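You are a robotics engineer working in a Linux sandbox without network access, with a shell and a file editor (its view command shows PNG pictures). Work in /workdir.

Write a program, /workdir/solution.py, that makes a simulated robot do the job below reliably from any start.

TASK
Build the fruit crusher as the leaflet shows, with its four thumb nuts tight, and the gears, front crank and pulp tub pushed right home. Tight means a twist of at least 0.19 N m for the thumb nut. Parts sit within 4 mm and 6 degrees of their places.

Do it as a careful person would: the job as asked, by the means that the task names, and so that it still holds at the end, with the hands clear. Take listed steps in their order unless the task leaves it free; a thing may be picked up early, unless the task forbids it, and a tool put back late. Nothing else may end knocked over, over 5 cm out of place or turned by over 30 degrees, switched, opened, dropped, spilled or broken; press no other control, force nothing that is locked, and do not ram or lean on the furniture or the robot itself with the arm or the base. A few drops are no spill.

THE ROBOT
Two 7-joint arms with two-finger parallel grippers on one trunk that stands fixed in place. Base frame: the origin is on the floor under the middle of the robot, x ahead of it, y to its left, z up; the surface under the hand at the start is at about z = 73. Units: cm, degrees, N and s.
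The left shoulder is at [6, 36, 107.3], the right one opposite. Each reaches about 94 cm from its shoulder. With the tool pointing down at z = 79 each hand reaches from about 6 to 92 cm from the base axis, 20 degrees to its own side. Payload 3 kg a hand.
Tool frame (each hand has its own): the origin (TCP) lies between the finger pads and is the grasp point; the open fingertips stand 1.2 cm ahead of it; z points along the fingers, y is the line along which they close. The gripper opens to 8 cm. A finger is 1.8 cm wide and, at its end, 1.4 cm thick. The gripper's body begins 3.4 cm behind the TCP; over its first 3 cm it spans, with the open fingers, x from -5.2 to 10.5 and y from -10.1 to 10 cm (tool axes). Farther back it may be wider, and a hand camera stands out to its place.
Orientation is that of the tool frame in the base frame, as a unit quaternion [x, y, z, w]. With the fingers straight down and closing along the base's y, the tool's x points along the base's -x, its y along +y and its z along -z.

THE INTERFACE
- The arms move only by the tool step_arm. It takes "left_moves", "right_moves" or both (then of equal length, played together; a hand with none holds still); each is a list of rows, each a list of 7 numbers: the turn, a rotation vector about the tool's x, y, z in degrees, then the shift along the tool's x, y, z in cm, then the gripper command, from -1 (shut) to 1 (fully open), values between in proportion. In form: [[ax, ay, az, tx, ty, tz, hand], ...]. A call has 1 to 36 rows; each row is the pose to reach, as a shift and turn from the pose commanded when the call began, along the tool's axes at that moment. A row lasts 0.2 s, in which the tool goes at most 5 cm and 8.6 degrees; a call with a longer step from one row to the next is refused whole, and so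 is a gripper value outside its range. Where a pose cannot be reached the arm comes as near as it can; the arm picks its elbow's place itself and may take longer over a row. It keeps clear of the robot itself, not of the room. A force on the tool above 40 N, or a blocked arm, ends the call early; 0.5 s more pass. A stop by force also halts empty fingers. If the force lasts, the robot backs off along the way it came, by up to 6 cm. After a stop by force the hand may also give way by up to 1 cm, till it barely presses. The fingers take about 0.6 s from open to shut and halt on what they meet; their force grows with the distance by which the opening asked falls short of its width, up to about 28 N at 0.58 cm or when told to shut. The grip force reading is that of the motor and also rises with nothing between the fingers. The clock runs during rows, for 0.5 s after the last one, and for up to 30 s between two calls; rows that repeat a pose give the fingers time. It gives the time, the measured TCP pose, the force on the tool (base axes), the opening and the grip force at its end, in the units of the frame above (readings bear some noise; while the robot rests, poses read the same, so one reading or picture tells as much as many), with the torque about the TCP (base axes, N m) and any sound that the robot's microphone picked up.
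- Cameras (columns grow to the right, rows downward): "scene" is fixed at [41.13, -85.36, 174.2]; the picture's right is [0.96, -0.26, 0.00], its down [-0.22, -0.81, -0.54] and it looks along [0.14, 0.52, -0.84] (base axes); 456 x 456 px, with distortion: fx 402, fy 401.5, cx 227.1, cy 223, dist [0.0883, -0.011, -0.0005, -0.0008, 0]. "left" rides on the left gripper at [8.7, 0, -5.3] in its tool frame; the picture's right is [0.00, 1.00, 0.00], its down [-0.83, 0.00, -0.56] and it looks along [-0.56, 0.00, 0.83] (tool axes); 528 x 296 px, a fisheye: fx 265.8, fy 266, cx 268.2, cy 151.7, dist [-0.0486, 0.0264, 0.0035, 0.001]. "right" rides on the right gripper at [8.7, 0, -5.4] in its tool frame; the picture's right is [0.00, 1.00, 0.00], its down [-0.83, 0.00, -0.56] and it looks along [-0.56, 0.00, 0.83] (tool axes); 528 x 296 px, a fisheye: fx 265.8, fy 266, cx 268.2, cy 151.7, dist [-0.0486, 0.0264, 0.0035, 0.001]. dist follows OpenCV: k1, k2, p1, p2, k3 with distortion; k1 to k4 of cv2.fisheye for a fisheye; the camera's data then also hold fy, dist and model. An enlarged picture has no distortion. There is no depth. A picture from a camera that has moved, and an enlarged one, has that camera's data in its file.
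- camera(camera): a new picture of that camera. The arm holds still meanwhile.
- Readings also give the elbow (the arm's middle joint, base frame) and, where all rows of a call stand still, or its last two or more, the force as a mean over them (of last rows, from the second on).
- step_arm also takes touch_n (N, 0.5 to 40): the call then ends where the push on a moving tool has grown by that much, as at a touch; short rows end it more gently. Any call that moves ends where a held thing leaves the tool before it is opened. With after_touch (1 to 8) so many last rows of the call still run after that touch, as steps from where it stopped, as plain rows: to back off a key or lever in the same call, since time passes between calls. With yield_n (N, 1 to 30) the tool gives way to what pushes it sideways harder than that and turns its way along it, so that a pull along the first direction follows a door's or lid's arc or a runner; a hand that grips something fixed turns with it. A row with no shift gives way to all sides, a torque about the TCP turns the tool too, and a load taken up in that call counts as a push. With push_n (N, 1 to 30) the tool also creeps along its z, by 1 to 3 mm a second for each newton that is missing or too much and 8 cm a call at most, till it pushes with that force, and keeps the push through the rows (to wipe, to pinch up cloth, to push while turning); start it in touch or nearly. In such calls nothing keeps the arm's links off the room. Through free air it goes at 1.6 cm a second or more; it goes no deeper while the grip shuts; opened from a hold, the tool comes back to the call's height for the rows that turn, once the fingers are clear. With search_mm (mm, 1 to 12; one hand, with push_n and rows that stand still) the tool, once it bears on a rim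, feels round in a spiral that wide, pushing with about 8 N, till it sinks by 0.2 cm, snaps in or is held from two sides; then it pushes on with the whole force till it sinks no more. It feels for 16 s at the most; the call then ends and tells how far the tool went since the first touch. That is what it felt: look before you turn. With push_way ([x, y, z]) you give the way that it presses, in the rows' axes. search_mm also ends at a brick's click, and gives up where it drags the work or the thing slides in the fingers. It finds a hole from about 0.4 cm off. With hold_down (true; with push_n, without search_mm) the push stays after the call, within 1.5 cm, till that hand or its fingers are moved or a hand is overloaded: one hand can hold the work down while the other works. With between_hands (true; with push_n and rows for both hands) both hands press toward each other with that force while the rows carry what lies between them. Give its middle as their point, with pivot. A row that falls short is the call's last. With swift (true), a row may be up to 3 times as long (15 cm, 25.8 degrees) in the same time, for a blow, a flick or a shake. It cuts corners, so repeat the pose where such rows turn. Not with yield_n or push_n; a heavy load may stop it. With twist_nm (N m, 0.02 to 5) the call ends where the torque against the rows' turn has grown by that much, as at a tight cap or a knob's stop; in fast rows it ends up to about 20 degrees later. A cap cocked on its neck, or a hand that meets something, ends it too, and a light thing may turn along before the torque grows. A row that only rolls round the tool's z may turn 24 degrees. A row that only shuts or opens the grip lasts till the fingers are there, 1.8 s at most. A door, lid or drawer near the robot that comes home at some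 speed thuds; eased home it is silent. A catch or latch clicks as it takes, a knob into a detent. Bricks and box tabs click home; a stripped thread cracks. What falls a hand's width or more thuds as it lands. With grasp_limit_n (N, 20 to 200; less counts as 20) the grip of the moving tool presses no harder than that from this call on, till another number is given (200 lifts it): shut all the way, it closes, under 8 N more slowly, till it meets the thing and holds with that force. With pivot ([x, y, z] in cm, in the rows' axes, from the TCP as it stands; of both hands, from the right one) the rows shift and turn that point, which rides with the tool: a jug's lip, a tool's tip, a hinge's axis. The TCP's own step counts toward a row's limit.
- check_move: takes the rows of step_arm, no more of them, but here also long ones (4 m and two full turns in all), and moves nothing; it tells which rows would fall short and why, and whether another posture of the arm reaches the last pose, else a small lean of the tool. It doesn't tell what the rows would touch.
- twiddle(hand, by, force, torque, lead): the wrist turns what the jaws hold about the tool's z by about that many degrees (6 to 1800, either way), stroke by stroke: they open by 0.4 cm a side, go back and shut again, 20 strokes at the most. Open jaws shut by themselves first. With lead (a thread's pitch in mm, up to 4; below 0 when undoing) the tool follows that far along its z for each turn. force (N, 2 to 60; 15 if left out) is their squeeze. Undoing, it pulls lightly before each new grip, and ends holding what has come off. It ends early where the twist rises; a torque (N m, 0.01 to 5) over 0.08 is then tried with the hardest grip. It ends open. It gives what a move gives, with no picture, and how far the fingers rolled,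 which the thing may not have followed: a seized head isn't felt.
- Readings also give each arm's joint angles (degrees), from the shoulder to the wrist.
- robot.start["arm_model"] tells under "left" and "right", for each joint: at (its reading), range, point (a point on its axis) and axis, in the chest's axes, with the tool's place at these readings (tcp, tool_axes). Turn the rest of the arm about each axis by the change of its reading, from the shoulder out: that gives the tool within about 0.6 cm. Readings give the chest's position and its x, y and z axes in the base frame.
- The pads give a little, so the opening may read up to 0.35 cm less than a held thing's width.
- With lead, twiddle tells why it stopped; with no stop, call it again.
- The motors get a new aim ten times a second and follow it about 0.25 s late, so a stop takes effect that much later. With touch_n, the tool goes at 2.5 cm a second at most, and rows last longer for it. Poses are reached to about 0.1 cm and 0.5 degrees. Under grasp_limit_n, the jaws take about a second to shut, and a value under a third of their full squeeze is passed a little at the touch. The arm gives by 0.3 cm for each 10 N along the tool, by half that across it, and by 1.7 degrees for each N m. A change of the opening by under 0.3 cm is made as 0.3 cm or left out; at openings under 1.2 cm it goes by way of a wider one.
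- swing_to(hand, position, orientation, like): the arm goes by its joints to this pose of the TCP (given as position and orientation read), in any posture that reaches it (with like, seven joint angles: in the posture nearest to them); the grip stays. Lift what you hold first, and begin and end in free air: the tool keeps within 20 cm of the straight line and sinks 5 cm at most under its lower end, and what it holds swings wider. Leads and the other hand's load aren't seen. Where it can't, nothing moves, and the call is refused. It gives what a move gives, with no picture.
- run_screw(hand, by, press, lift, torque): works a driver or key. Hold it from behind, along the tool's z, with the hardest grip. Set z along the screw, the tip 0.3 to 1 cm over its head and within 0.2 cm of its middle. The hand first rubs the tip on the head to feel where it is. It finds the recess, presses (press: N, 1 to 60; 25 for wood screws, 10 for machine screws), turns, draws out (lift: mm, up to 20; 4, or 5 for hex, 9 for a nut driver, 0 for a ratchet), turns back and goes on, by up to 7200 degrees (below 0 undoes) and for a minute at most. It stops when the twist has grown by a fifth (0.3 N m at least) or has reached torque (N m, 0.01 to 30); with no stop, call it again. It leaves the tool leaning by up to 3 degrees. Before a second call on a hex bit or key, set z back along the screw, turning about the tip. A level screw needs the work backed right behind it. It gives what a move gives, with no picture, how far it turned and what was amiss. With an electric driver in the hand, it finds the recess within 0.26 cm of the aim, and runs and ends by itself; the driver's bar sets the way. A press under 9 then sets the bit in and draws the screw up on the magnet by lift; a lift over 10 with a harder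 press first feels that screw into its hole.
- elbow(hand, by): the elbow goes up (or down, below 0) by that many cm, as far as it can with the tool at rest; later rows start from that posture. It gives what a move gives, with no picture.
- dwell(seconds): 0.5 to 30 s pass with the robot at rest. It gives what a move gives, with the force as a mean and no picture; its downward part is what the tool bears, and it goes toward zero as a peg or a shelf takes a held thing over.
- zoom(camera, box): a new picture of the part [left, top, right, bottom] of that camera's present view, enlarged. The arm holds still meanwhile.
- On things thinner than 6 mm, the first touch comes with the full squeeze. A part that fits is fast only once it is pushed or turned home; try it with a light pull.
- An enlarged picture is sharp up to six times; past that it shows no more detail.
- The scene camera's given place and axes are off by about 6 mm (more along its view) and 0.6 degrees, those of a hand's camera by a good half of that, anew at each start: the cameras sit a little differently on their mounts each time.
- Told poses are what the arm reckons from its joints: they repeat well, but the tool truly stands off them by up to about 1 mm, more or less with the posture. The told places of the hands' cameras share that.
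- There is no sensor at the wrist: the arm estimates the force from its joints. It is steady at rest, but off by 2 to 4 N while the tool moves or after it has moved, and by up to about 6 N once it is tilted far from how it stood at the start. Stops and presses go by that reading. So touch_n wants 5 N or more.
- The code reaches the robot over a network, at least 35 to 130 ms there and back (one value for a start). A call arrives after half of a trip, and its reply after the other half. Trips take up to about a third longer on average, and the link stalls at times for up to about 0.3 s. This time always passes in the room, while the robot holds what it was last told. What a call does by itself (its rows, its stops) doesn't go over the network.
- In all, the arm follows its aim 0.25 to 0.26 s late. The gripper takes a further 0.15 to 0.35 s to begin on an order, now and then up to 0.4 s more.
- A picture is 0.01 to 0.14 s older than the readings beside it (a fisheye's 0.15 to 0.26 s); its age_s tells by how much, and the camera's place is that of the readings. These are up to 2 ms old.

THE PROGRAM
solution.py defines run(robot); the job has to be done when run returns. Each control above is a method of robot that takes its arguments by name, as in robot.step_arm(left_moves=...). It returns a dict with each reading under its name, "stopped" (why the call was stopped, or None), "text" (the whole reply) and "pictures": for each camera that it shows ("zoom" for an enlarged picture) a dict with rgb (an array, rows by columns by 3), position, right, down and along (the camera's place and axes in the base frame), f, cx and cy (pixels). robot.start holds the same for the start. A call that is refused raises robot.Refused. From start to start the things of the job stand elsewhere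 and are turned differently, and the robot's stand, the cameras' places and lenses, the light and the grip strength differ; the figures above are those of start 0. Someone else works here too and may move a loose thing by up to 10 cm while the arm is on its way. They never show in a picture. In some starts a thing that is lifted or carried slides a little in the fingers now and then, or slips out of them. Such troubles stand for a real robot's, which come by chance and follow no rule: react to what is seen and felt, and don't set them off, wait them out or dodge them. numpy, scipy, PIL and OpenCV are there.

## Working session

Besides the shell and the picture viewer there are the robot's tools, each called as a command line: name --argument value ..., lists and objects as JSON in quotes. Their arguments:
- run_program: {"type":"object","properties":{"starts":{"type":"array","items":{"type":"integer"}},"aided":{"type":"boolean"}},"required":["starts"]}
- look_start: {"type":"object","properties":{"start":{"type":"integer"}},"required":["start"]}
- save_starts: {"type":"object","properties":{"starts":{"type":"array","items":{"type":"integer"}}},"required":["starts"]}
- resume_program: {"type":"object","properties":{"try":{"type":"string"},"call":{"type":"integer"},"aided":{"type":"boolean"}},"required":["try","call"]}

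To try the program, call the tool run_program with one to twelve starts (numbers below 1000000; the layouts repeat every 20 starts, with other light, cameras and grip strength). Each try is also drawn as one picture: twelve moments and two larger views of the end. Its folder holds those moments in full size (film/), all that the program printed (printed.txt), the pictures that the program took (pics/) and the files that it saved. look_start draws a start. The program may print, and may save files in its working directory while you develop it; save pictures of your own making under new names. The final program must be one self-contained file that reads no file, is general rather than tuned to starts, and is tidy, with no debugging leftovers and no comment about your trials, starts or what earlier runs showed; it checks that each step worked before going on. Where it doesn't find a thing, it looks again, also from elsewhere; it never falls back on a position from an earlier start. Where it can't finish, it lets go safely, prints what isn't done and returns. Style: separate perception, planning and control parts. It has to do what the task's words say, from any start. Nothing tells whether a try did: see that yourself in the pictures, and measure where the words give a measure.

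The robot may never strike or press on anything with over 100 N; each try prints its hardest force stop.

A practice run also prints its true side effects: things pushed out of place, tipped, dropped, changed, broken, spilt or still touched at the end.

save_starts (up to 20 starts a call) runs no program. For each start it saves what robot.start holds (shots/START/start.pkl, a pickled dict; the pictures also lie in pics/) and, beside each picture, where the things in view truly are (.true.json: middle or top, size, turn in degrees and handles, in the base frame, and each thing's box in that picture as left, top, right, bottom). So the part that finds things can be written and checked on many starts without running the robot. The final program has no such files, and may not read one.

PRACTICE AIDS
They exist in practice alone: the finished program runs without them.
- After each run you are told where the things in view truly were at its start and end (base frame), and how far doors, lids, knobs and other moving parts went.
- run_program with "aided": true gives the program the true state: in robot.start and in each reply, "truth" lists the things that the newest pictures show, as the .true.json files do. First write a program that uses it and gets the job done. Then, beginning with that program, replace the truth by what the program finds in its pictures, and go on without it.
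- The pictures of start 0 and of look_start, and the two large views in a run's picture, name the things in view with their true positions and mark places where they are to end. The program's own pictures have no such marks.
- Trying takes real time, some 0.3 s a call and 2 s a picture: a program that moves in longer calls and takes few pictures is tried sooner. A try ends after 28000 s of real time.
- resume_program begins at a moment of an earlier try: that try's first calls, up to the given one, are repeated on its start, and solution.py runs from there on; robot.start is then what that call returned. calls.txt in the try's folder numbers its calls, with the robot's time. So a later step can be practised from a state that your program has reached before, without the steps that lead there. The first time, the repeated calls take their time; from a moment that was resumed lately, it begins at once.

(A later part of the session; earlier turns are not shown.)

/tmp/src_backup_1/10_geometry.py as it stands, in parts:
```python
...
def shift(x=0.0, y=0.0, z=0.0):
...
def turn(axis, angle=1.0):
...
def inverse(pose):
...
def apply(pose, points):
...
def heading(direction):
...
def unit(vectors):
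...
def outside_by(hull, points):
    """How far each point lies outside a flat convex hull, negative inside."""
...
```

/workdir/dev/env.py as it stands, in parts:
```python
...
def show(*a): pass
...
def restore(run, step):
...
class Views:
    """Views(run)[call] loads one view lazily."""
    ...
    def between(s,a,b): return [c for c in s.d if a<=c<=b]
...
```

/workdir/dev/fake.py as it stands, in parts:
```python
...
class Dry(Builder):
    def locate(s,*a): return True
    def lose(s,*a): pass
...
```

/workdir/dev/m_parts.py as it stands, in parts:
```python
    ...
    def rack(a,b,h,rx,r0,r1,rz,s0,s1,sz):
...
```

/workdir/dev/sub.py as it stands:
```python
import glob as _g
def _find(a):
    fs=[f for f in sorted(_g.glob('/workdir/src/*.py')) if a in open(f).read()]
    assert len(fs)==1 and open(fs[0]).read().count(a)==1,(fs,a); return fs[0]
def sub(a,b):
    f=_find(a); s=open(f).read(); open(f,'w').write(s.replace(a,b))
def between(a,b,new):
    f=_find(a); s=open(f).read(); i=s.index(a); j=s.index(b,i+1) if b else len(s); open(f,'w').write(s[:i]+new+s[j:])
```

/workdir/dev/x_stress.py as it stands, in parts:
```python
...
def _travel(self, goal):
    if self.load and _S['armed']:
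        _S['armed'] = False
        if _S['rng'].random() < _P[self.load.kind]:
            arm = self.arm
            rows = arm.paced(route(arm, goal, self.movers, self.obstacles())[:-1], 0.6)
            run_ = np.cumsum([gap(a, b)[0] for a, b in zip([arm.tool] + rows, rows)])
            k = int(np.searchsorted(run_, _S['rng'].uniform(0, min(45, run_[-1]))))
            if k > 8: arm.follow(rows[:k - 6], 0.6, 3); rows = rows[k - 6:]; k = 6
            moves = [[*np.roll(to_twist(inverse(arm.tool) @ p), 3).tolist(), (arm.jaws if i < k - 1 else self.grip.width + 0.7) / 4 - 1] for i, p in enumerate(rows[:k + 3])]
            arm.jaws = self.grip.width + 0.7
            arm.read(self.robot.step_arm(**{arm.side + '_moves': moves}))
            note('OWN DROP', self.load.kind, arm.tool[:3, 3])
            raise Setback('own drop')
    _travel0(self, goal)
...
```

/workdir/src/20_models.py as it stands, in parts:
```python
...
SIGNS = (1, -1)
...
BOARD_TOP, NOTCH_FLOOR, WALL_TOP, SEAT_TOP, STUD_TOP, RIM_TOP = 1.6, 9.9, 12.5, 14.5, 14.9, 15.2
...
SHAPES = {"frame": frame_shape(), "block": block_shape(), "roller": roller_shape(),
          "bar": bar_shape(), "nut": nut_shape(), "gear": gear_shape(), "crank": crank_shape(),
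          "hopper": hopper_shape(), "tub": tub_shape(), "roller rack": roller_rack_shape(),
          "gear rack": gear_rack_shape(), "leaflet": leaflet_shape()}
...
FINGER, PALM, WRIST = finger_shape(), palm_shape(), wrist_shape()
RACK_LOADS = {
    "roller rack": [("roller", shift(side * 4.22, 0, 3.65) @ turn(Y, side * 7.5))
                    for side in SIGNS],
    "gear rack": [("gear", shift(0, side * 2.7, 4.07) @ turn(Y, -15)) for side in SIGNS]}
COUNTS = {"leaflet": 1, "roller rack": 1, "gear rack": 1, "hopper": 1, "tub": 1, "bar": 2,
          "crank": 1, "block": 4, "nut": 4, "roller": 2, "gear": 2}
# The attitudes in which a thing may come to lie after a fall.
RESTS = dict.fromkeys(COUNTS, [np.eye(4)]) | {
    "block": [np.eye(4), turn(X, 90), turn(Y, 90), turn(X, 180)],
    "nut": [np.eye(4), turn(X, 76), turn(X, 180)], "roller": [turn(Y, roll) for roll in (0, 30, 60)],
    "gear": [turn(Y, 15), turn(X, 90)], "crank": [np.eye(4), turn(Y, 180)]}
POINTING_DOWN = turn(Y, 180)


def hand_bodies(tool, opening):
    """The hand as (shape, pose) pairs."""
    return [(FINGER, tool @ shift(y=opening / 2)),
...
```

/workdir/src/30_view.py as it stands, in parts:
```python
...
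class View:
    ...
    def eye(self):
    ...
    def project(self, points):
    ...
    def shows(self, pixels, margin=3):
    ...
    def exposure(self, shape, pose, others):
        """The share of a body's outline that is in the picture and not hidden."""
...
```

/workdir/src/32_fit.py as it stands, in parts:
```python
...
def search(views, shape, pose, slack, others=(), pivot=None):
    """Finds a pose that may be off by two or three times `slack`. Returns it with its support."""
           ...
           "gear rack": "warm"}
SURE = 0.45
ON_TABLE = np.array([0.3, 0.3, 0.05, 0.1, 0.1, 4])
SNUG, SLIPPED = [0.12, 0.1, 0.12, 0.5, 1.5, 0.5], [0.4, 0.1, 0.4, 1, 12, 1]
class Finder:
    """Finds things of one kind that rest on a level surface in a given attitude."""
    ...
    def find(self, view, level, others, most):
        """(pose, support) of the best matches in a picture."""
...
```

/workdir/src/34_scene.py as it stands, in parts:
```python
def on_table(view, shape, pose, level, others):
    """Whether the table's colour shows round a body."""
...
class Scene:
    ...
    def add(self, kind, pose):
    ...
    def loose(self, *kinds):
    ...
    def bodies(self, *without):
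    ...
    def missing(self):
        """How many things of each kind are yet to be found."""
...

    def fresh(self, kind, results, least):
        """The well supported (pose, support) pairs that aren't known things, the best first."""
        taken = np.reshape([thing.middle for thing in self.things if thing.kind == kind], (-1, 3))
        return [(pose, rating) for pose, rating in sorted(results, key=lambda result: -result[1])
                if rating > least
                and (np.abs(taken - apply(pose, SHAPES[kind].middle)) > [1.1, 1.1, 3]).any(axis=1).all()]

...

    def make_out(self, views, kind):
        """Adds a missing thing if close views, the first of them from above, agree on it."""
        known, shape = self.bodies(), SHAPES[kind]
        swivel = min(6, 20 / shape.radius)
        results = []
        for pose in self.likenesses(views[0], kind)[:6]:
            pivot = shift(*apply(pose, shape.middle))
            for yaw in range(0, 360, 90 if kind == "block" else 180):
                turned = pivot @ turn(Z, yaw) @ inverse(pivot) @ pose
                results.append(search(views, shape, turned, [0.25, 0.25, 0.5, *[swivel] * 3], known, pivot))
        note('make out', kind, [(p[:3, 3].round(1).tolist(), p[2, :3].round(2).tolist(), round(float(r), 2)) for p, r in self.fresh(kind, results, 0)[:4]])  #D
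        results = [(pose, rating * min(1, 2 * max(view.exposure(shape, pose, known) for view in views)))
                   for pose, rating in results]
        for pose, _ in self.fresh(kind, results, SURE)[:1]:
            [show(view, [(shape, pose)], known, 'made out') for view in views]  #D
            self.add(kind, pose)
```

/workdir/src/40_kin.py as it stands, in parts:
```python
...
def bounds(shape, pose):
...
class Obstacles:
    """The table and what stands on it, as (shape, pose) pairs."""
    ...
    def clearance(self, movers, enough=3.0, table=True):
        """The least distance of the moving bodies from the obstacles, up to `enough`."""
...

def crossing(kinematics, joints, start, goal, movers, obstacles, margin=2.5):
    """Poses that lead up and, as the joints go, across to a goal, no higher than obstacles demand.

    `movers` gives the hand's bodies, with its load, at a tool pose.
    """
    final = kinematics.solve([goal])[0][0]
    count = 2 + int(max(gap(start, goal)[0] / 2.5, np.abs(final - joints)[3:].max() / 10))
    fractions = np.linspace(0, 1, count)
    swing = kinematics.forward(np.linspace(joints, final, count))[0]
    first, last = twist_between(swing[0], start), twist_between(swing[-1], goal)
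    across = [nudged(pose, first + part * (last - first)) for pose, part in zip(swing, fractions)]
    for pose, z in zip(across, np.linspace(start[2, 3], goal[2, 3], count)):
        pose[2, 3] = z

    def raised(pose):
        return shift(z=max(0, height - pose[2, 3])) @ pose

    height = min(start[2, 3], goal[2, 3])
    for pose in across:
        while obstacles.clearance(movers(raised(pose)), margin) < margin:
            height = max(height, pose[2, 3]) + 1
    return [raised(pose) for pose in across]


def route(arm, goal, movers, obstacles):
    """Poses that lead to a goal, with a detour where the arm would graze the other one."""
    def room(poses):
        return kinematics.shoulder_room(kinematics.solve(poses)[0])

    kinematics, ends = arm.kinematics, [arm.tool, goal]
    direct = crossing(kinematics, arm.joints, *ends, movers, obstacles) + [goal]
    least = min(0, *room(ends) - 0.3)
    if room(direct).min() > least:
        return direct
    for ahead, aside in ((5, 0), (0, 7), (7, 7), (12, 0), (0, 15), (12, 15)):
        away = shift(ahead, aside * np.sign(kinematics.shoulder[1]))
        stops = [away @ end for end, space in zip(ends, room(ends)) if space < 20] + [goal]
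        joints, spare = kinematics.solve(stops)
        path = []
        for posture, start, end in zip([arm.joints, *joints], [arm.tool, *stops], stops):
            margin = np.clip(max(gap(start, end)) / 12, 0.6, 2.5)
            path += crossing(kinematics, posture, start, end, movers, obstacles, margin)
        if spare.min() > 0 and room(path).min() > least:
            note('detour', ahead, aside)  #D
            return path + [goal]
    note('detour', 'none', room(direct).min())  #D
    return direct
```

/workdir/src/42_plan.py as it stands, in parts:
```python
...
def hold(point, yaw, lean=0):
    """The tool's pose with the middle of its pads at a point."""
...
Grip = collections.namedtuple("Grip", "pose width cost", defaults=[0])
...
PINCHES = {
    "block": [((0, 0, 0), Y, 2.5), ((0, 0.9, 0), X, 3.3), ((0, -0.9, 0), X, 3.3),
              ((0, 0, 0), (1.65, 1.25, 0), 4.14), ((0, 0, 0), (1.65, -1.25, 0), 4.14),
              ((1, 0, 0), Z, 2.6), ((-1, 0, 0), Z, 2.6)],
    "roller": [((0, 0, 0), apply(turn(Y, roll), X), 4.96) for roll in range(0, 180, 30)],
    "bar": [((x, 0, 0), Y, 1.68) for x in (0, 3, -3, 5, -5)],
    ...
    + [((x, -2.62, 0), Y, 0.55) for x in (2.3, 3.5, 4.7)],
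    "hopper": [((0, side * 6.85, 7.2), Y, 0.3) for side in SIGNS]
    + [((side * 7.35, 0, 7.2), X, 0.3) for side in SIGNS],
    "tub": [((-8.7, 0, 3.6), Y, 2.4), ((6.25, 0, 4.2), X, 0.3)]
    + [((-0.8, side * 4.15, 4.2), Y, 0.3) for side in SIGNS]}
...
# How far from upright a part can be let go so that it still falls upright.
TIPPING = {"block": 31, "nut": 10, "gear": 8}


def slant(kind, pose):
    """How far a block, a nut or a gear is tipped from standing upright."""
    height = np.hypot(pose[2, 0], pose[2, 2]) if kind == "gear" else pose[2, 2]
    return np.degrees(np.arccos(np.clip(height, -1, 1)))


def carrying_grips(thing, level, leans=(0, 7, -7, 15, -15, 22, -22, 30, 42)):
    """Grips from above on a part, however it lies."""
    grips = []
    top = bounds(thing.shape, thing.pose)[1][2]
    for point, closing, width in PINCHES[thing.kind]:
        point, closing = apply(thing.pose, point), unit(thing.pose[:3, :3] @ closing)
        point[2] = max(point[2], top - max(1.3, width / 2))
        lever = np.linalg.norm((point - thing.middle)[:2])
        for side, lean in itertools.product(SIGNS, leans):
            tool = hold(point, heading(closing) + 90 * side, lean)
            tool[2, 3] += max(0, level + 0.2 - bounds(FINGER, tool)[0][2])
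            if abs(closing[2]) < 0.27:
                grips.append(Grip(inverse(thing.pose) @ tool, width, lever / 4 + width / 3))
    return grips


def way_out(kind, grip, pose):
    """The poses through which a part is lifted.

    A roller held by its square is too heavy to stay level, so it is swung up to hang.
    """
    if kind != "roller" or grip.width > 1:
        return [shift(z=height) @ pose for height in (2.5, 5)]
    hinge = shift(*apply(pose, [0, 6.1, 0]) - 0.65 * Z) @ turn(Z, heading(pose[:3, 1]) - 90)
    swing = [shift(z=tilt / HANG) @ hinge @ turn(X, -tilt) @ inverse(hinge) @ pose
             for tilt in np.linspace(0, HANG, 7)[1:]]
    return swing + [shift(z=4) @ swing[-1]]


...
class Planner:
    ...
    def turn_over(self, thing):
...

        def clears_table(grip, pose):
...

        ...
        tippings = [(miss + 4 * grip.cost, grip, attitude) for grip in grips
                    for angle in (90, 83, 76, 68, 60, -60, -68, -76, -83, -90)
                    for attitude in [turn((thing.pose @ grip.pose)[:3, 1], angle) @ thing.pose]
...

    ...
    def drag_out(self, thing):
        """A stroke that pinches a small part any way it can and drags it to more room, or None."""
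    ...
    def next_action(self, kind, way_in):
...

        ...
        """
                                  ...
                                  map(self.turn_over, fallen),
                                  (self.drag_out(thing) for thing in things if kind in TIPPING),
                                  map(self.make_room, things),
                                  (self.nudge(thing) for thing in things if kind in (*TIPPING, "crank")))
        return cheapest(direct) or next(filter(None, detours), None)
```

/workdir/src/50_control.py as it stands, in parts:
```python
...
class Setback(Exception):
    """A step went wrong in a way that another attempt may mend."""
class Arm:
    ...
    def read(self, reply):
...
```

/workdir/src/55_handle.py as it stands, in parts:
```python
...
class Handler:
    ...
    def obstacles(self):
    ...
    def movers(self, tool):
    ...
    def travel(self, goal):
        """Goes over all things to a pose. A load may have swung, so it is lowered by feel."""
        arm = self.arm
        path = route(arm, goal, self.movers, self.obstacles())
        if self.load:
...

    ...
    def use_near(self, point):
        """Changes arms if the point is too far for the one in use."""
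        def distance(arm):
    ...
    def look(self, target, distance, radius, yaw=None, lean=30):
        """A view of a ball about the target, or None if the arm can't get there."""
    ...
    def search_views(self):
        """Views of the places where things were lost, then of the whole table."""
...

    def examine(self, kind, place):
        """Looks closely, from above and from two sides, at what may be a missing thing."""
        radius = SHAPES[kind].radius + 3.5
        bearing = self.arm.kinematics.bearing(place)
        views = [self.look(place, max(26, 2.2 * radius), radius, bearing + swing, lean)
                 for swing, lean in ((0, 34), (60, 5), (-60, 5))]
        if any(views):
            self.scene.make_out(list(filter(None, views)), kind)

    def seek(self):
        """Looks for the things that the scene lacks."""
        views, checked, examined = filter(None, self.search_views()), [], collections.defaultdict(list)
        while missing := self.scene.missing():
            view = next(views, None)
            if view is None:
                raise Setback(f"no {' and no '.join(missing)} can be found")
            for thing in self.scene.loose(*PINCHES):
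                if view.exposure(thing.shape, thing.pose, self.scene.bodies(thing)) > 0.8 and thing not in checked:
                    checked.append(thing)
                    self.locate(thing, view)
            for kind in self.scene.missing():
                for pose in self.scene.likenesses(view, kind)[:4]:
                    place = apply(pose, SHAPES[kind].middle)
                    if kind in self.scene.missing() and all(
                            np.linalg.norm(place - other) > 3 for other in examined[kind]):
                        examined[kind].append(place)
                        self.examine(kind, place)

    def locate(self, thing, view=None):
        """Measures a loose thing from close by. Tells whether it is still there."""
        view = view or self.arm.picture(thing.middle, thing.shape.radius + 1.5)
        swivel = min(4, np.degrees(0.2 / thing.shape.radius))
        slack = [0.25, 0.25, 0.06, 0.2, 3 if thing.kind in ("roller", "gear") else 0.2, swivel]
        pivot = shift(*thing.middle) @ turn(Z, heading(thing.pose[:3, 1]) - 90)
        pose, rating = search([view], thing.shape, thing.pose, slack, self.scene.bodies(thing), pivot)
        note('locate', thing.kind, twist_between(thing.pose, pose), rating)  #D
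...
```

View /tmp/t.png

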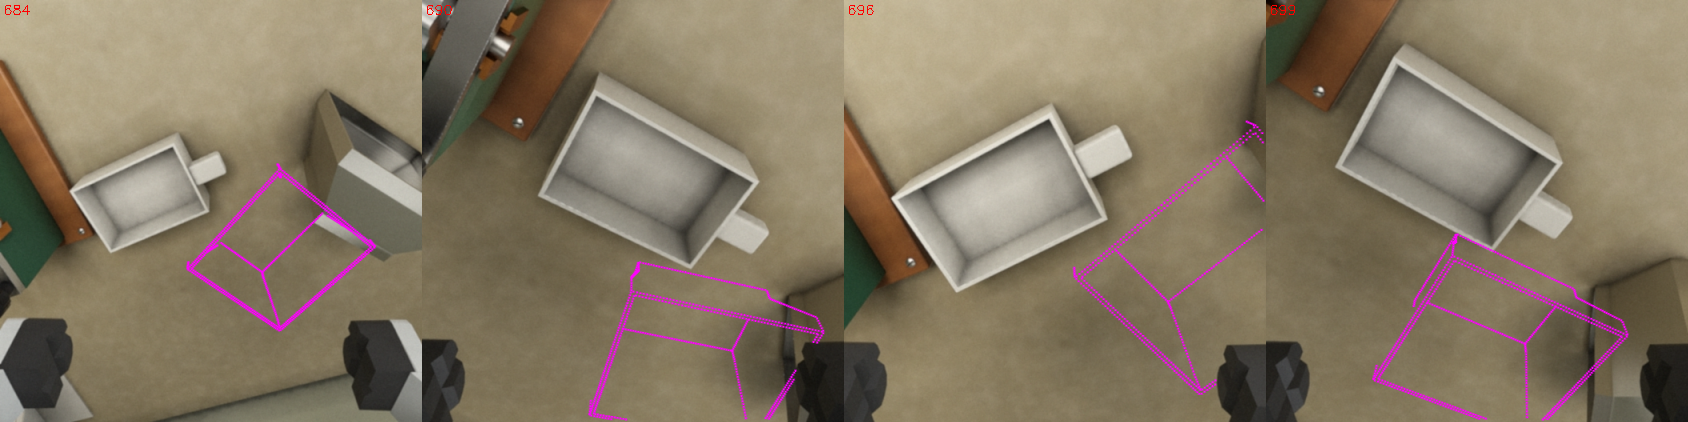

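```bash
cd /workdir && python3 - <<'E'
exec(open('dev/sub.py').read())
between('''RESTS = dict.fromkeys''','''POINTING_DOWN =''','''RESTS = dict.fromkeys(COUNTS, [np.eye(4)]) | {
    "block": [np.eye(4), turn(X, 90), turn(Y, 90), turn(X, 180)],
    "roller": [turn(Y, roll) for roll in (0, 30, 60)],
    "nut": [turn(X, tilt) for tilt in (0, 76, 180)],
    "gear": [turn(X, tilt) @ turn(Y, 15) for tilt in (0, 30, 60, 90)],
    "crank": [np.eye(4), turn(Y, 180)],
    "hopper": [np.eye(4), turn(X, 65.7), turn(Y, 77.7), turn(X, 180)],
    "tub": [turn(X, tilt) for tilt in (0, 90, 180, 270)] + [turn(Y, 90)]}
''')
between('''    def fresh(self''','''    def make_out(''','''    def has_room(self, kind, pose):
        """Whether a thing could be there, sunk neither in the table nor in a known thing."""
        points, middle = apply(pose, SHAPES[kind].points), apply(pose, SHAPES[kind].middle)
        depths = [shape.distance(apply(inverse(at), points)).min() for shape, at in self.bodies()]
        return min(points[:, 2].min() - self.level + 0.3, *depths) > -0.5 and all(
            (np.abs(thing.middle - middle) > [1.1, 1.1, 3]).any() for thing in self.things if thing.kind == kind)

    def likenesses(self, view, kind):
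        """(pose, support) at which a view from above may show a missing thing, the best first.

        It may lie any way up, on the table, on something low or back in its rack.
        """
        known, shape = self.bodies(), SHAPES[kind]
        heights = (0, BOARD_TOP, 2 * BOARD_TOP) if shape.radius < 4 else (0, BOARD_TOP)
        found = [result for attitude in RESTS[kind] for finder in [Finder(kind, attitude)]
                 for height in heights for result in finder.find(view, self.level + height, known, 2)]
        slots = [rack.pose @ place for rack in self.things
                 for load, place in RACK_LOADS.get(rack.kind, ()) if load == kind]
        found += [search([view], shape, slot, [0.1, 0.5, 0.1, 1, 12, 1], known, slot) for slot in slots]
        found = [(pose, rating) for pose, rating in found if rating > 0.25 and (
            outside_by(self.ground, pose[:3, 3]) < 0 or on_table(view, shape, pose, self.level, known))]
        note('likenesses', kind, [(p[:3, 3].round(1).tolist(), round(float(r), 2)) for p, r in sorted(found, key=lambda r: -r[1])[:4]])  #D
        return sorted(found, key=lambda result: -result[1])

''')
between('''        for pose in self.likenesses(views[0], kind)[:6]:''',None,'''        for pose, _ in self.likenesses(views[0], kind)[:8]:
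            pivot = shift(*apply(pose, shape.middle))
            for yaw in range(0, 360, 90 if kind == "block" else 180):
                turned = pivot @ turn(Z, yaw) @ inverse(pivot) @ pose
                results.append(search(views, shape, turned, [0.25, 0.25, 0.5, *[swivel] * 3], known, pivot))
        note('make out', kind, [(p[:3, 3].round(1).tolist(), p[2, :3].round(2).tolist(), round(float(r), 2), bool(self.has_room(kind, p))) for p, r in sorted(results, key=lambda r: -r[1])[:4]])  #D
        for pose, rating in sorted(results, key=lambda result: -result[1]):
            if (rating > CERTAIN and self.has_room(kind, pose)
                    and max(view.exposure(shape, pose, known) for view in views) > 0.4):
                [show(view, [(shape, pose)], known, 'made out') for view in views]  #D
                self.add(kind, pose)
                return
''')
sub('''SURE = 0.45
''','''SURE, CERTAIN = 0.45, 0.58  # The support needed where a thing is expected, and where it isn't.
''')
between('''    def examine(self''','''    def locate(''','''    def examine(self, kind, place):
        """Looks closely, from above and from two sides, at what may be a missing thing."""
        self.use_near(place)
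        radius = SHAPES[kind].radius + 3.5
        bearing = self.arm.kinematics.bearing(place)
        views = [self.look(place, max(26, 2.2 * radius), radius, bearing + swing, lean)
                 for swing, lean in ((0, 34), (60, 5), (-60, 5))]
        if any(views):
            self.scene.make_out(list(filter(None, views)), kind)

    def seek(self):
        """Looks for the things that the scene lacks, and checks on those that they may have knocked."""
        scene, views = self.scene, filter(None, self.search_views())
        checked, leads, examined = [], [], collections.defaultdict(list)

        def follow_up(least):
            for rating, kind, place in sorted(leads, key=lambda lead: -lead[0]):
                if (rating > least and kind in scene.missing() and len(examined[kind]) < 16
                        and all(np.linalg.norm((place - other)[:2]) > 3 for other in examined[kind])):
                    examined[kind].append(place)
                    self.examine(kind, place)

        while scene.missing() and (view := next(views, None)):
            for thing in scene.loose(*PINCHES):
                if thing not in checked and view.exposure(thing.shape, thing.pose, scene.bodies(thing)) > 0.8:
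                    checked.append(thing)
                    self.locate(thing, view)
            leads += [(rating, kind, apply(pose, SHAPES[kind].middle)) for kind in scene.missing()
                      for pose, rating in scene.likenesses(view, kind) if scene.has_room(kind, pose)]
            follow_up(0.5)
        follow_up(0)
        if missing := scene.missing():
            raise Setback(f"no {' and no '.join(missing)} can be found")

''')
# planning
sub('''TIPPING = {"block": 31, "nut": 10, "gear": 8}
''','''TIPPING = {"block": 31, "nut": 10, "gear": 8, "hopper": 20, "tub": 20}
SMALL_PARTS, VESSELS = ("block", "nut", "gear"), ("hopper", "tub")
''')
sub('''"""How far a block, a nut or a gear is tipped from standing upright."""''','''"""How far a part is tipped from standing upright."""''')
sub('''(self.drag_out(thing) for thing in things if kind in TIPPING)''','''(self.drag_out(thing) for thing in things if kind in SMALL_PARTS)''')
sub('''if kind in (*TIPPING, "crank"))''','''if kind in (*SMALL_PARTS, "crank"))''')
sub('''    "hopper": [((0, side * 6.85, 7.2), Y, 0.3) for side in SIGNS]
    + [((side * 7.35, 0, 7.2), X, 0.3) for side in SIGNS],
''','''    "hopper": [((0, side * y, z), Y, 0.3) for side in SIGNS for y, z in ((6.85, 7.2), (4.05, 0.35))]
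    + [((side * x, 0, z), X, 0.3) for side in SIGNS for x, z in ((7.35, 7.2), (6, 0.35))],
''')
between('''    grips = []
    top = bounds''','''def way_out''','''    grips, itself = [], Obstacles(level, [(thing.shape, thing.pose)] * (thing.kind in VESSELS))
    top = bounds(thing.shape, thing.pose)[1][2]
    for point, closing, width in PINCHES[thing.kind]:
        point, closing = apply(thing.pose, point), unit(thing.pose[:3, :3] @ closing)
        if thing.kind in SMALL_PARTS:
            point[2] = max(point[2], top - max(1.3, width / 2))
        lever = np.linalg.norm((point - thing.middle)[:2])
        for side, lean in itertools.product(SIGNS, leans):
            tool = hold(point, heading(closing) + 90 * side, lean)
            tool[2, 3] += max(0, level + 0.2 - bounds(FINGER, tool)[0][2])
            if abs(closing[2]) < 0.27 and itself.clearance(hand_bodies(tool, width + 1), 1, table=False) > 0.2:
                grips.append(Grip(inverse(thing.pose) @ tool, width, lever / 4 + width / 3))
    return grips


''')
sub('''for angle in (90, 83, 76, 68, 60, -60, -68, -76, -83, -90)''','''for angle in np.outer(SIGNS, (90, 83, 76, 68, 60, 52)).ravel()''')
# low carry
between('''def crossing(''','''    final = kinematics''','''def crossing(kinematics, joints, start, goal, movers, obstacles, low, margin=2.5):
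    """Poses that lead up and, as the joints go, across to a goal, no higher than obstacles demand.

    `movers` gives the hand's bodies, with its load, at a tool pose.
    A `low` crossing rises only shortly before each obstacle.
    """
''')
between('''    def raised(pose):''','''    def room(poses):''','''    def raised(pose, height):
        return shift(z=max(0, height - pose[2, 3])) @ pose

    heights, height = [], min(start[2, 3], goal[2, 3])
    for pose in across:
        while obstacles.clearance(movers(raised(pose, height)), margin) < margin:
            height = max(height, pose[2, 3]) + 1
        heights.append(height)
    return list(map(raised, across, heights[2:] * low + [height] * count))


def route(arm, goal, movers, obstacles, low):
    """Poses that lead to a goal, with a detour where the arm would graze the other one."""
''')
sub('''*ends, movers, obstacles) + [goal]''','''*ends, movers, obstacles, low) + [goal]''')
sub('''start, end, movers, obstacles, margin)''','''start, end, movers, obstacles, low, margin)''')
sub('''path = route(arm, goal, self.movers, self.obstacles())''','''path = route(arm, goal, self.movers, self.obstacles(), low=bool(self.load))''')
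sub('''"""Goes over all things to a pose. A load may have swung, so it is lowered by feel."""''','''"""Goes over all things to a pose. A load is carried low, and lowered by feel."""''')
s=open('dev/x_stress.py').read().replace('self.obstacles())[:-1]','self.obstacles(), True)[:-1]'); open('dev/x_stress.py','w').write(s)
E
cat > /tmp/t1.py <<'E'
exec(open('/workdir/dev/env.py').read())
def note(*a): print('   ',str(a)[:230])
for run,step,kind,lo,hi in [[('046_start246',17,'hopper',680,686),('046_start246',17,'hopper',722,730),('046_start245',17,'hopper',950,963),('046_start243',17,'hopper',0,0),('046_start242',18,'tub',0,0)],[('046_start240',13,'gear',851,877),('046_start243',14,'gear',1498,1512),('046_start243',14,'gear',1555,1563)]][int(sys.argv[1])]:
    V=Views(run); b=restore(run,step)
    if not lo:
        lo=int([l for l in open(glob.glob(f'/workdir/runs/{run}')[0]+'/log.txt') if 'OWN DROP '+kind in l][-1].split()[0][1:]); hi=lo+15
    b.scene.things.remove(b.scene.loose(kind)[0]); print(run,kind); close=[]
    for c in V.between(lo,hi):
        v=V[c]; t0=time.time()
        if v.focal<480: b.scene.likenesses(v,kind); print(c,f'{time.time()-t0:.0f}s')
        else:
            close.append(v)
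            if len(close)==3:
                n=len(b.scene.things); b.scene.make_out(close,kind); print(c,'close',len(b.scene.things)>n,f'{time.time()-t0:.0f}s'); del b.scene.things[n:]; close=[]
E
(python3 /tmp/t1.py 0 > /tmp/h0.txt 2>&1 &); python3 /tmp/t1.py 1 > /tmp/h1.txt 2>&1; sleep 15; cat /tmp/h0.txt /tmp/h1.txt
```

```text
046_start246 hopper
    ('likenesses', 'hopper', [([79.9, 23.8, 78.9], 0.8), ([79.5, 23.4, 80.5], 0.57), ([71.7, 4.3, 80.6], 0.44), ([70.6, 5.3, 82.2], 0.34)])
684 2s
046_start246 hopper
    ('likenesses', 'hopper', [([72.9, 3.8, 80.9], 0.54), ([73.3, 3.4, 82.2], 0.47), ([74.1, 3.9, 80.8], 0.43), ([74.4, 3.5, 82.2], 0.41)])
724 2s
    ('likenesses', 'hopper', [([78.5, 26.1, 76.7], 0.61), ([73.1, 4.3, 80.8], 0.48), ([73.6, 4.1, 82.5], 0.46), ([70.3, 5.0, 78.4], 0.42)])
728 2s
046_start245 hopper
    ('likenesses', 'hopper', [([66.9, 16.1, 80.7], 0.89), ([66.9, 16.7, 82.1], 0.75), ([66.3, 19.0, 76.8], 0.43), ([69.4, 9.8, 76.7], 0.36)])
953 2s
    ('likenesses', 'hopper', [([66.9, 16.1, 80.8], 0.89), ([66.3, 16.4, 82.1], 0.39), ([65.4, 13.8, 82.5], 0.37), ([65.3, 13.8, 80.8], 0.34)])
    ('make out', 'hopper', [([66.9, 16.1, 80.8], [-0.0, 0.0, -1.0], 0.86, True), ([66.9, 16.1, 80.8], [0.0, -0.0, -1.0], 0.86, True), ([66.9, 16.1, 80.8], [-0.0, 0.0, -1.0], 0.86, True), ([66.9, 16.1, 80.8], [0.0, -0.0, -1.0], 0.86, T
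962 close True 5s
046_start243 hopper
    ('likenesses', 'hopper', [([64.2, 11.2, 80.6], 0.54), ([63.9, 11.3, 82.2], 0.43), ([58.1, 1.3, 78.4], 0.43), ([58.6, 8.9, 80.6], 0.43)])
2583 3s
    ('likenesses', 'hopper', [([64.6, 11.6, 80.7], 0.46), ([64.8, 6.6, 78.5], 0.42), ([62.9, 9.1, 82.6], 0.38), ([64.6, 5.8, 76.8], 0.34)])
    ('make out', 'hopper', [([64.8, 11.3, 78.7], [0.01, -0.0, -1.0], 0.39, False), ([64.8, 11.3, 78.6], [-0.01, 0.0, -1.0], 0.38, False), ([65.5, 9.0, 82.5], [-0.03, -0.05, -1.0], 0.24, True), ([65.5, 9.0, 82.5], [0.03, 0.05, -1.0], 0
2592 close False 7s
046_start242 tub
    ('likenesses', 'tub', [([33.6, -9.8, 77.3], 0.71), ([34.0, -6.7, 77.2], 0.71), ([33.5, -10.5, 78.8], 0.66), ([33.5, -9.3, 78.9], 0.66)])
998 3s
046_start240 gear
    ('likenesses', 'gear', [([46.8, -60.9, 77.0], 0.55), ([46.9, -60.9, 78.2], 0.47), ([58.3, -49.5, 75.9], 0.45), ([57.4, -49.6, 79.1], 0.44)])
858 8s
    ('likenesses', 'gear', [])
    ('make out', 'gear', [])
864 close False 1s
    ('likenesses', 'gear', [([66.5, -49.0, 77.3], 0.33), ([66.1, -48.1, 78.9], 0.3)])
    ('make out', 'gear', [([66.6, -49.3, 76.8], [-0.23, 0.49, 0.84], 0.27, True), ([66.2, -48.2, 78.8], [-0.26, 0.49, 0.83], 0.23, True), ([66.0, -48.0, 78.2], [-0.2, 0.42, 0.89], 0.11, True), ([66.3, -48.3, 77.6], [-0.15, 0.44, 0.89]
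873 close False 3s
046_start243 gear
    ('likenesses', 'gear', [([43.1, -43.3, 75.8], 0.53), ([43.0, -42.5, 77.3], 0.48), ([44.0, -41.9, 79.0], 0.45), ([42.7, -41.2, 75.8], 0.37)])
1511 7s
046_start243 gear
    ('likenesses', 'gear', [([54.5, -31.5, 77.3], 0.37), ([56.2, -33.3, 75.8], 0.35), ([58.6, -33.3, 77.4], 0.33), ([55.8, -32.9, 79.1], 0.32)])
    ('make out', 'gear', [([54.6, -31.5, 75.8], [-0.1, 0.54, 0.83], 0.8, True), ([54.6, -31.5, 75.8], [-0.1, 0.54, 0.83], 0.8, True), ([56.1, -33.4, 76.3], [-0.22, -0.1, 0.97], 0.3, False), ([55.7, -33.3, 74.3], [-0.11, -0.06, 0.99], 
1563 close True 10s
```

```bash
cd /workdir && cat > /tmp/t1.py <<'E'
exec(open('/workdir/dev/env.py').read())
def note(*a):
    if a[0]=='make out': print('   ',str(a)[:260])
for run,step,kind,true,n in [[('046_start243',17,'hopper',(76.2,18.1,78.4),90),('046_start242',18,'tub',(33.7,-8.3,75.5),120)],[('046_start240',13,'gear',(46.7,-61,76.3),150),('046_start243',14,'gear',(54.6,-31.4,75.8),130)]][int(sys.argv[1])]:
    V=Views(run); b=restore(run,step)
    L=open(glob.glob(f'/workdir/runs/{run}')[0]+'/log.txt').read().split(f'===== {step} ')[1].split('\n')
    lo=int([l for l in L if 'OWN DROP '+kind in l][0].split()[0][1:]); hi=lo+n
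    b.scene.things.remove(max(b.scene.loose(kind),key=lambda t:t.middle[1])); print(run,kind); close=[]
    for c in V.between(lo,hi):
        v=V[c]; t0=time.time()
        if not v.shows(v.project(true),40): close=[]; continue
        if v.focal<480:
            R=b.scene.likenesses(v,kind); close=[]
            print(c,[(i,round(float(r),2),p[2,:3].round(1).tolist(),bool(b.scene.has_room(kind,p))) for i,(p,r) in enumerate(R) if np.linalg.norm((apply(p,SHAPES[kind].middle)-true)[:2])<3][:7], 'top',R and round(R[0][1],2))
        else:
            close.append(v)
            if len(close)==3:
                n=len(b.scene.things); b.scene.make_out(close,kind); print(c,'close',len(b.scene.things)>n,f'{time.time()-t0:.0f}s'); del b.scene.things[n:]; close=[]
E
(python3 /tmp/t1.py 0 > /tmp/h0.txt 2>&1 &); python3 /tmp/t1.py 1 > /tmp/h1.txt 2>&1; sleep 5; cat /tmp/h0.txt /tmp/h1.txt
```

```text
046_start243 hopper
2583 [(14, 0.29, [0.0, 0.0, -1.0], True)] top 0.54
2604 [(0, 0.88, [-0.0, 0.9, 0.4], True), (10, 0.27, [-0.0, 0.0, -1.0], True)] top 0.88
    ('make out', 'hopper', [([64.9, 11.7, 78.6], [-0.0, 0.01, -1.0], 0.36, False), ([64.9, 11.7, 78.9], [-0.02, -0.0, -1.0], 0.31, False), ([66.1, 5.8, 77.0], [0.04, 0.93, 0.37], 0.26, True), ([66.0, 5.6, 77.5], [0.04, 0.92, 0.39], 0.24, True)])
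2622 close False 6s
2625 [(0, 0.76, [-0.0, 0.9, 0.4], True), (1, 0.68, [-0.0, 0.9, 0.4], True)] top 0.76
046_start242 tub
998 [(1, 0.71, [0.0, 1.0, -0.0], False), (2, 0.66, [0.0, -1.0, 0.0], False), (4, 0.64, [0.0, -1.0, 0.0], False), (8, 0.57, [0.0, 1.0, 0.0], False), (9, 0.55, [0.0, -1.0, -0.0], False), (11, 0.52, [-1.0, 0.0, -0.0], False), (12, 0.48, [-1.0, -0.0, -0.0], True)] top 0.71
    ('make out', 'tub', [([34.9, -11.8, 77.2], [-0.01, -1.0, 0.02], 0.28, False), ([39.9, -11.5, 77.3], [-0.0, 1.0, -0.01], 0.24, False), ([34.8, -7.4, 77.9], [-0.02, 1.0, -0.02], 0.2, False), ([39.9, -8.4, 77.3], [0.0, -1.0, -0.01], 0.17, False)])
1008 close False 2s
1012 [(0, 0.6, [-0.0, 1.0, 0.0], False), (2, 0.59, [-0.0, 1.0, 0.0], False), (5, 0.51, [-0.0, -1.0, 0.0], False), (8, 0.48, [0.0, -1.0, -0.0], False), (10, 0.44, [-1.0, -0.0, -0.0], True), (13, 0.32, [-1.0, 0.0, 0.0], False), (15, 0.28, [-1.0, 0.0, 0.0], False)] top 0.6
1015 [] top 0.74
1018 [(5, 0.41, [0.0, 1.0, 0.0], False), (7, 0.37, [0.0, 1.0, -0.0], False), (8, 0.37, [-0.0, 1.0, 0.0], False), (10, 0.35, [0.0, 1.0, 0.0], False)] top 0.87
    ('make out', 'tub', [([43.0, -1.9, 79.3], [0.01, 0.01, -1.0], 0.23, False), ([39.4, -1.8, 79.7], [0.0, -0.06, -1.0], 0.23, False), ([37.6, -6.5, 79.4], [-0.01, 1.0, -0.07], 0.22, False), ([39.3, -1.6, 73.6], [-0.0, -0.05, 1.0], 0.2, False)])
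1036 close False 7s
1039 [(4, 0.46, [0.0, 1.0, -0.0], False), (9, 0.36, [0.0, 1.0, 0.0], False), (14, 0.31, [-0.0, 1.0, -0.0], False)] top 0.91
1051 [(2, 0.63, [-0.0, 1.0, 0.0], False), (3, 0.61, [0.0, 1.0, 0.0], False), (4, 0.57, [0.0, 1.0, 0.0], False), (7, 0.47, [0.0, 1.0, 0.0], True), (12, 0.38, [-1.0, -0.0, 0.0], True), (13, 0.37, [-1.0, 0.0, -0.0], False)] top 0.89
1054 [(12, 0.31, [0.0, -1.0, -0.0], True)] top 0.87
    ('make out', 'tub', [([34.8, -12.1, 77.6], [0.0, 1.0, -0.01], 0.43, False), ([35.0, -10.1, 79.2], [0.01, 1.0, 0.0], 0.43, False), ([35.4, -10.3, 79.3], [-1.0, 0.01, 0.02], 0.41, False), ([34.5, -13.3, 77.3], [0.11, -0.99, -0.08], 0.36, False)])
1063 close False 4s
1066 [(3, 0.64, [-1.0, 0.0, -0.0], False)] top 0.93
1069 [] top 0.86
1091 [] top 0.76
1094 [] top 0.71
1100 [(0, 0.7, [0.0, -1.0, 0.0], False), (5, 0.64, [0.0, 1.0, 0.0], False), (8, 0.61, [-0.0, -1.0, -0.0], False), (12, 0.35, [-1.0, 0.0, -0.0], True), (17, 0.27, [-1.0, 0.0, 0.0], False)] top 0.7
046_start240 gear
858 [(0, 0.55, [0.0, 1.0, -0.0], True), (1, 0.47, [-0.1, 0.9, 0.5], True), (6, 0.41, [0.3, -0.0, 0.9], True), (8, 0.38, [-0.1, 0.9, 0.5], True), (10, 0.31, [-0.2, 0.5, 0.8], False), (11, 0.27, [-0.2, 0.5, 0.8], False)] top 0.55
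    ('make out', 'gear', [([46.7, -61.0, 76.7], [-0.0, 0.98, 0.18], 0.79, True), ([46.7, -61.0, 76.7], [0.0, 0.98, -0.18], 0.79, True), ([46.7, -61.0, 76.7], [-0.0, 0.98, 0.18], 0.79, True), ([46.8, -61.0, 76.6], [-0.11, 0.99, 0.05], 0.26, True)])
876 close True 6s
888 [(0, 0.63, [-0.0, 1.0, -0.0], True), (1, 0.44, [-0.1, 0.9, 0.5], True), (2, 0.42, [0.3, -0.0, 1.0], True), (3, 0.41, [-0.1, 0.9, 0.5], True)] top 0.63
909 [(0, 0.5, [-0.1, 0.9, 0.5], False), (1, 0.47, [-0.0, 1.0, -0.0], True), (3, 0.44, [-0.1, 0.9, 0.5], True), (5, 0.44, [0.3, -0.0, 1.0], True), (11, 0.29, [-0.2, 0.5, 0.8], True)] top 0.5
964 [(0, 0.44, [0.0, 1.0, 0.0], True), (2, 0.37, [-0.1, 0.9, 0.5], True), (3, 0.35, [-0.1, 0.9, 0.5], True), (4, 0.34, [-0.2, 0.5, 0.8], False), (7, 0.33, [-0.2, 0.5, 0.8], True), (9, 0.32, [-0.2, 0.5, 0.8], False), (14, 0.25, [-0.2, 0.5, 0.8], True)] top 0.44
    ('make out', 'gear', [([46.7, -61.0, 76.6], [0.0, 0.98, -0.18], 0.77, True), ([46.7, -61.0, 76.6], [-0.0, 0.98, 0.18], 0.77, True), ([46.8, -60.9, 77.1], [-0.22, 0.97, 0.14], 0.29, True), ([46.0, -64.2, 76.4], [-0.16, 0.08, 0.98], 0.26, False)])
973 close True 8s
976 [(0, 0.66, [-0.0, 1.0, -0.0], True), (1, 0.45, [0.3, -0.0, 1.0], True), (3, 0.42, [-0.1, 0.9, 0.5], True), (4, 0.38, [-0.1, 0.9, 0.5], True), (11, 0.31, [-0.2, 0.5, 0.8], False), (16, 0.26, [-0.1, 0.9, 0.5], False), (17, 0.26, [-0.1, 0.9, 0.5], False)] top 0.66
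046_start243 gear
1511 [(9, 0.26, [-0.3, 0.0, 1.0], True)] top 0.53
    ('make out', 'gear', [([62.5, -33.2, 76.8], [-0.27, -0.08, 0.96], 0.28, True), ([58.4, -33.4, 77.0], [-0.34, -0.1, 0.93], 0.27, True), ([56.1, -33.5, 73.9], [-0.26, -0.09, 0.96], 0.27, False), ([59.9, -33.5, 74.8], [-0.43, 0.11, 0.9], 0.27, False)])
1531 close False 10s
1534 [(1, 0.4, [-0.2, 0.5, 0.8], True), (2, 0.39, [-0.2, 0.5, 0.8], True), (4, 0.35, [-0.2, 0.5, 0.8], True), (8, 0.25, [-0.0, 1.0, -0.0], False), (9, 0.25, [-0.3, 0.0, 1.0], True)] top 0.47
    ('make out', 'gear', [([54.6, -31.5, 75.8], [-0.1, 0.54, 0.83], 0.8, True), ([54.6, -31.5, 75.8], [-0.1, 0.54, 0.83], 0.8, True), ([56.1, -33.4, 76.3], [-0.22, -0.1, 0.97], 0.3, False), ([55.7, -33.3, 74.3], [-0.11, -0.06, 0.99], 0.28, False)])
1563 close True 9s
1566 [(1, 0.39, [-0.2, 0.5, 0.8], True), (10, 0.28, [-0.1, 0.9, 0.5], False), (11, 0.28, [-0.3, -0.0, 1.0], False), (13, 0.25, [-0.1, 0.9, 0.5], True), (14, 0.25, [0.0, 1.0, -0.0], False)] top 0.4
1579 [(3, 0.4, [-0.2, 0.5, 0.8], True), (6, 0.38, [-0.2, 0.5, 0.8], True), (9, 0.29, [0.0, 1.0, 0.0], False), (10, 0.27, [-0.0, 1.0, 0.0], True), (13, 0.25, [-0.1, 0.9, 0.5], False), (14, 0.25, [-0.1, 0.9, 0.5], True)] top 0.41
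1600 [(0, 0.45, [-0.2, 0.5, 0.8], True), (2, 0.44, [-0.2, 0.5, 0.8], True), (7, 0.38, [-0.2, 0.5, 0.8], True), (12, 0.32, [-0.3, 0.0, 1.0], False), (13, 0.3, [-0.1, 0.9, 0.5], True), (15, 0.29, [-0.1, 0.9, 0.5], True)] top 0.45
1612 [(5, 0.43, [-0.2, 0.5, 0.8], True), (8, 0.36, [-0.2, 0.5, 0.8], False), (12, 0.27, [-0.1, 0.9, 0.5], False)] top 0.55
```

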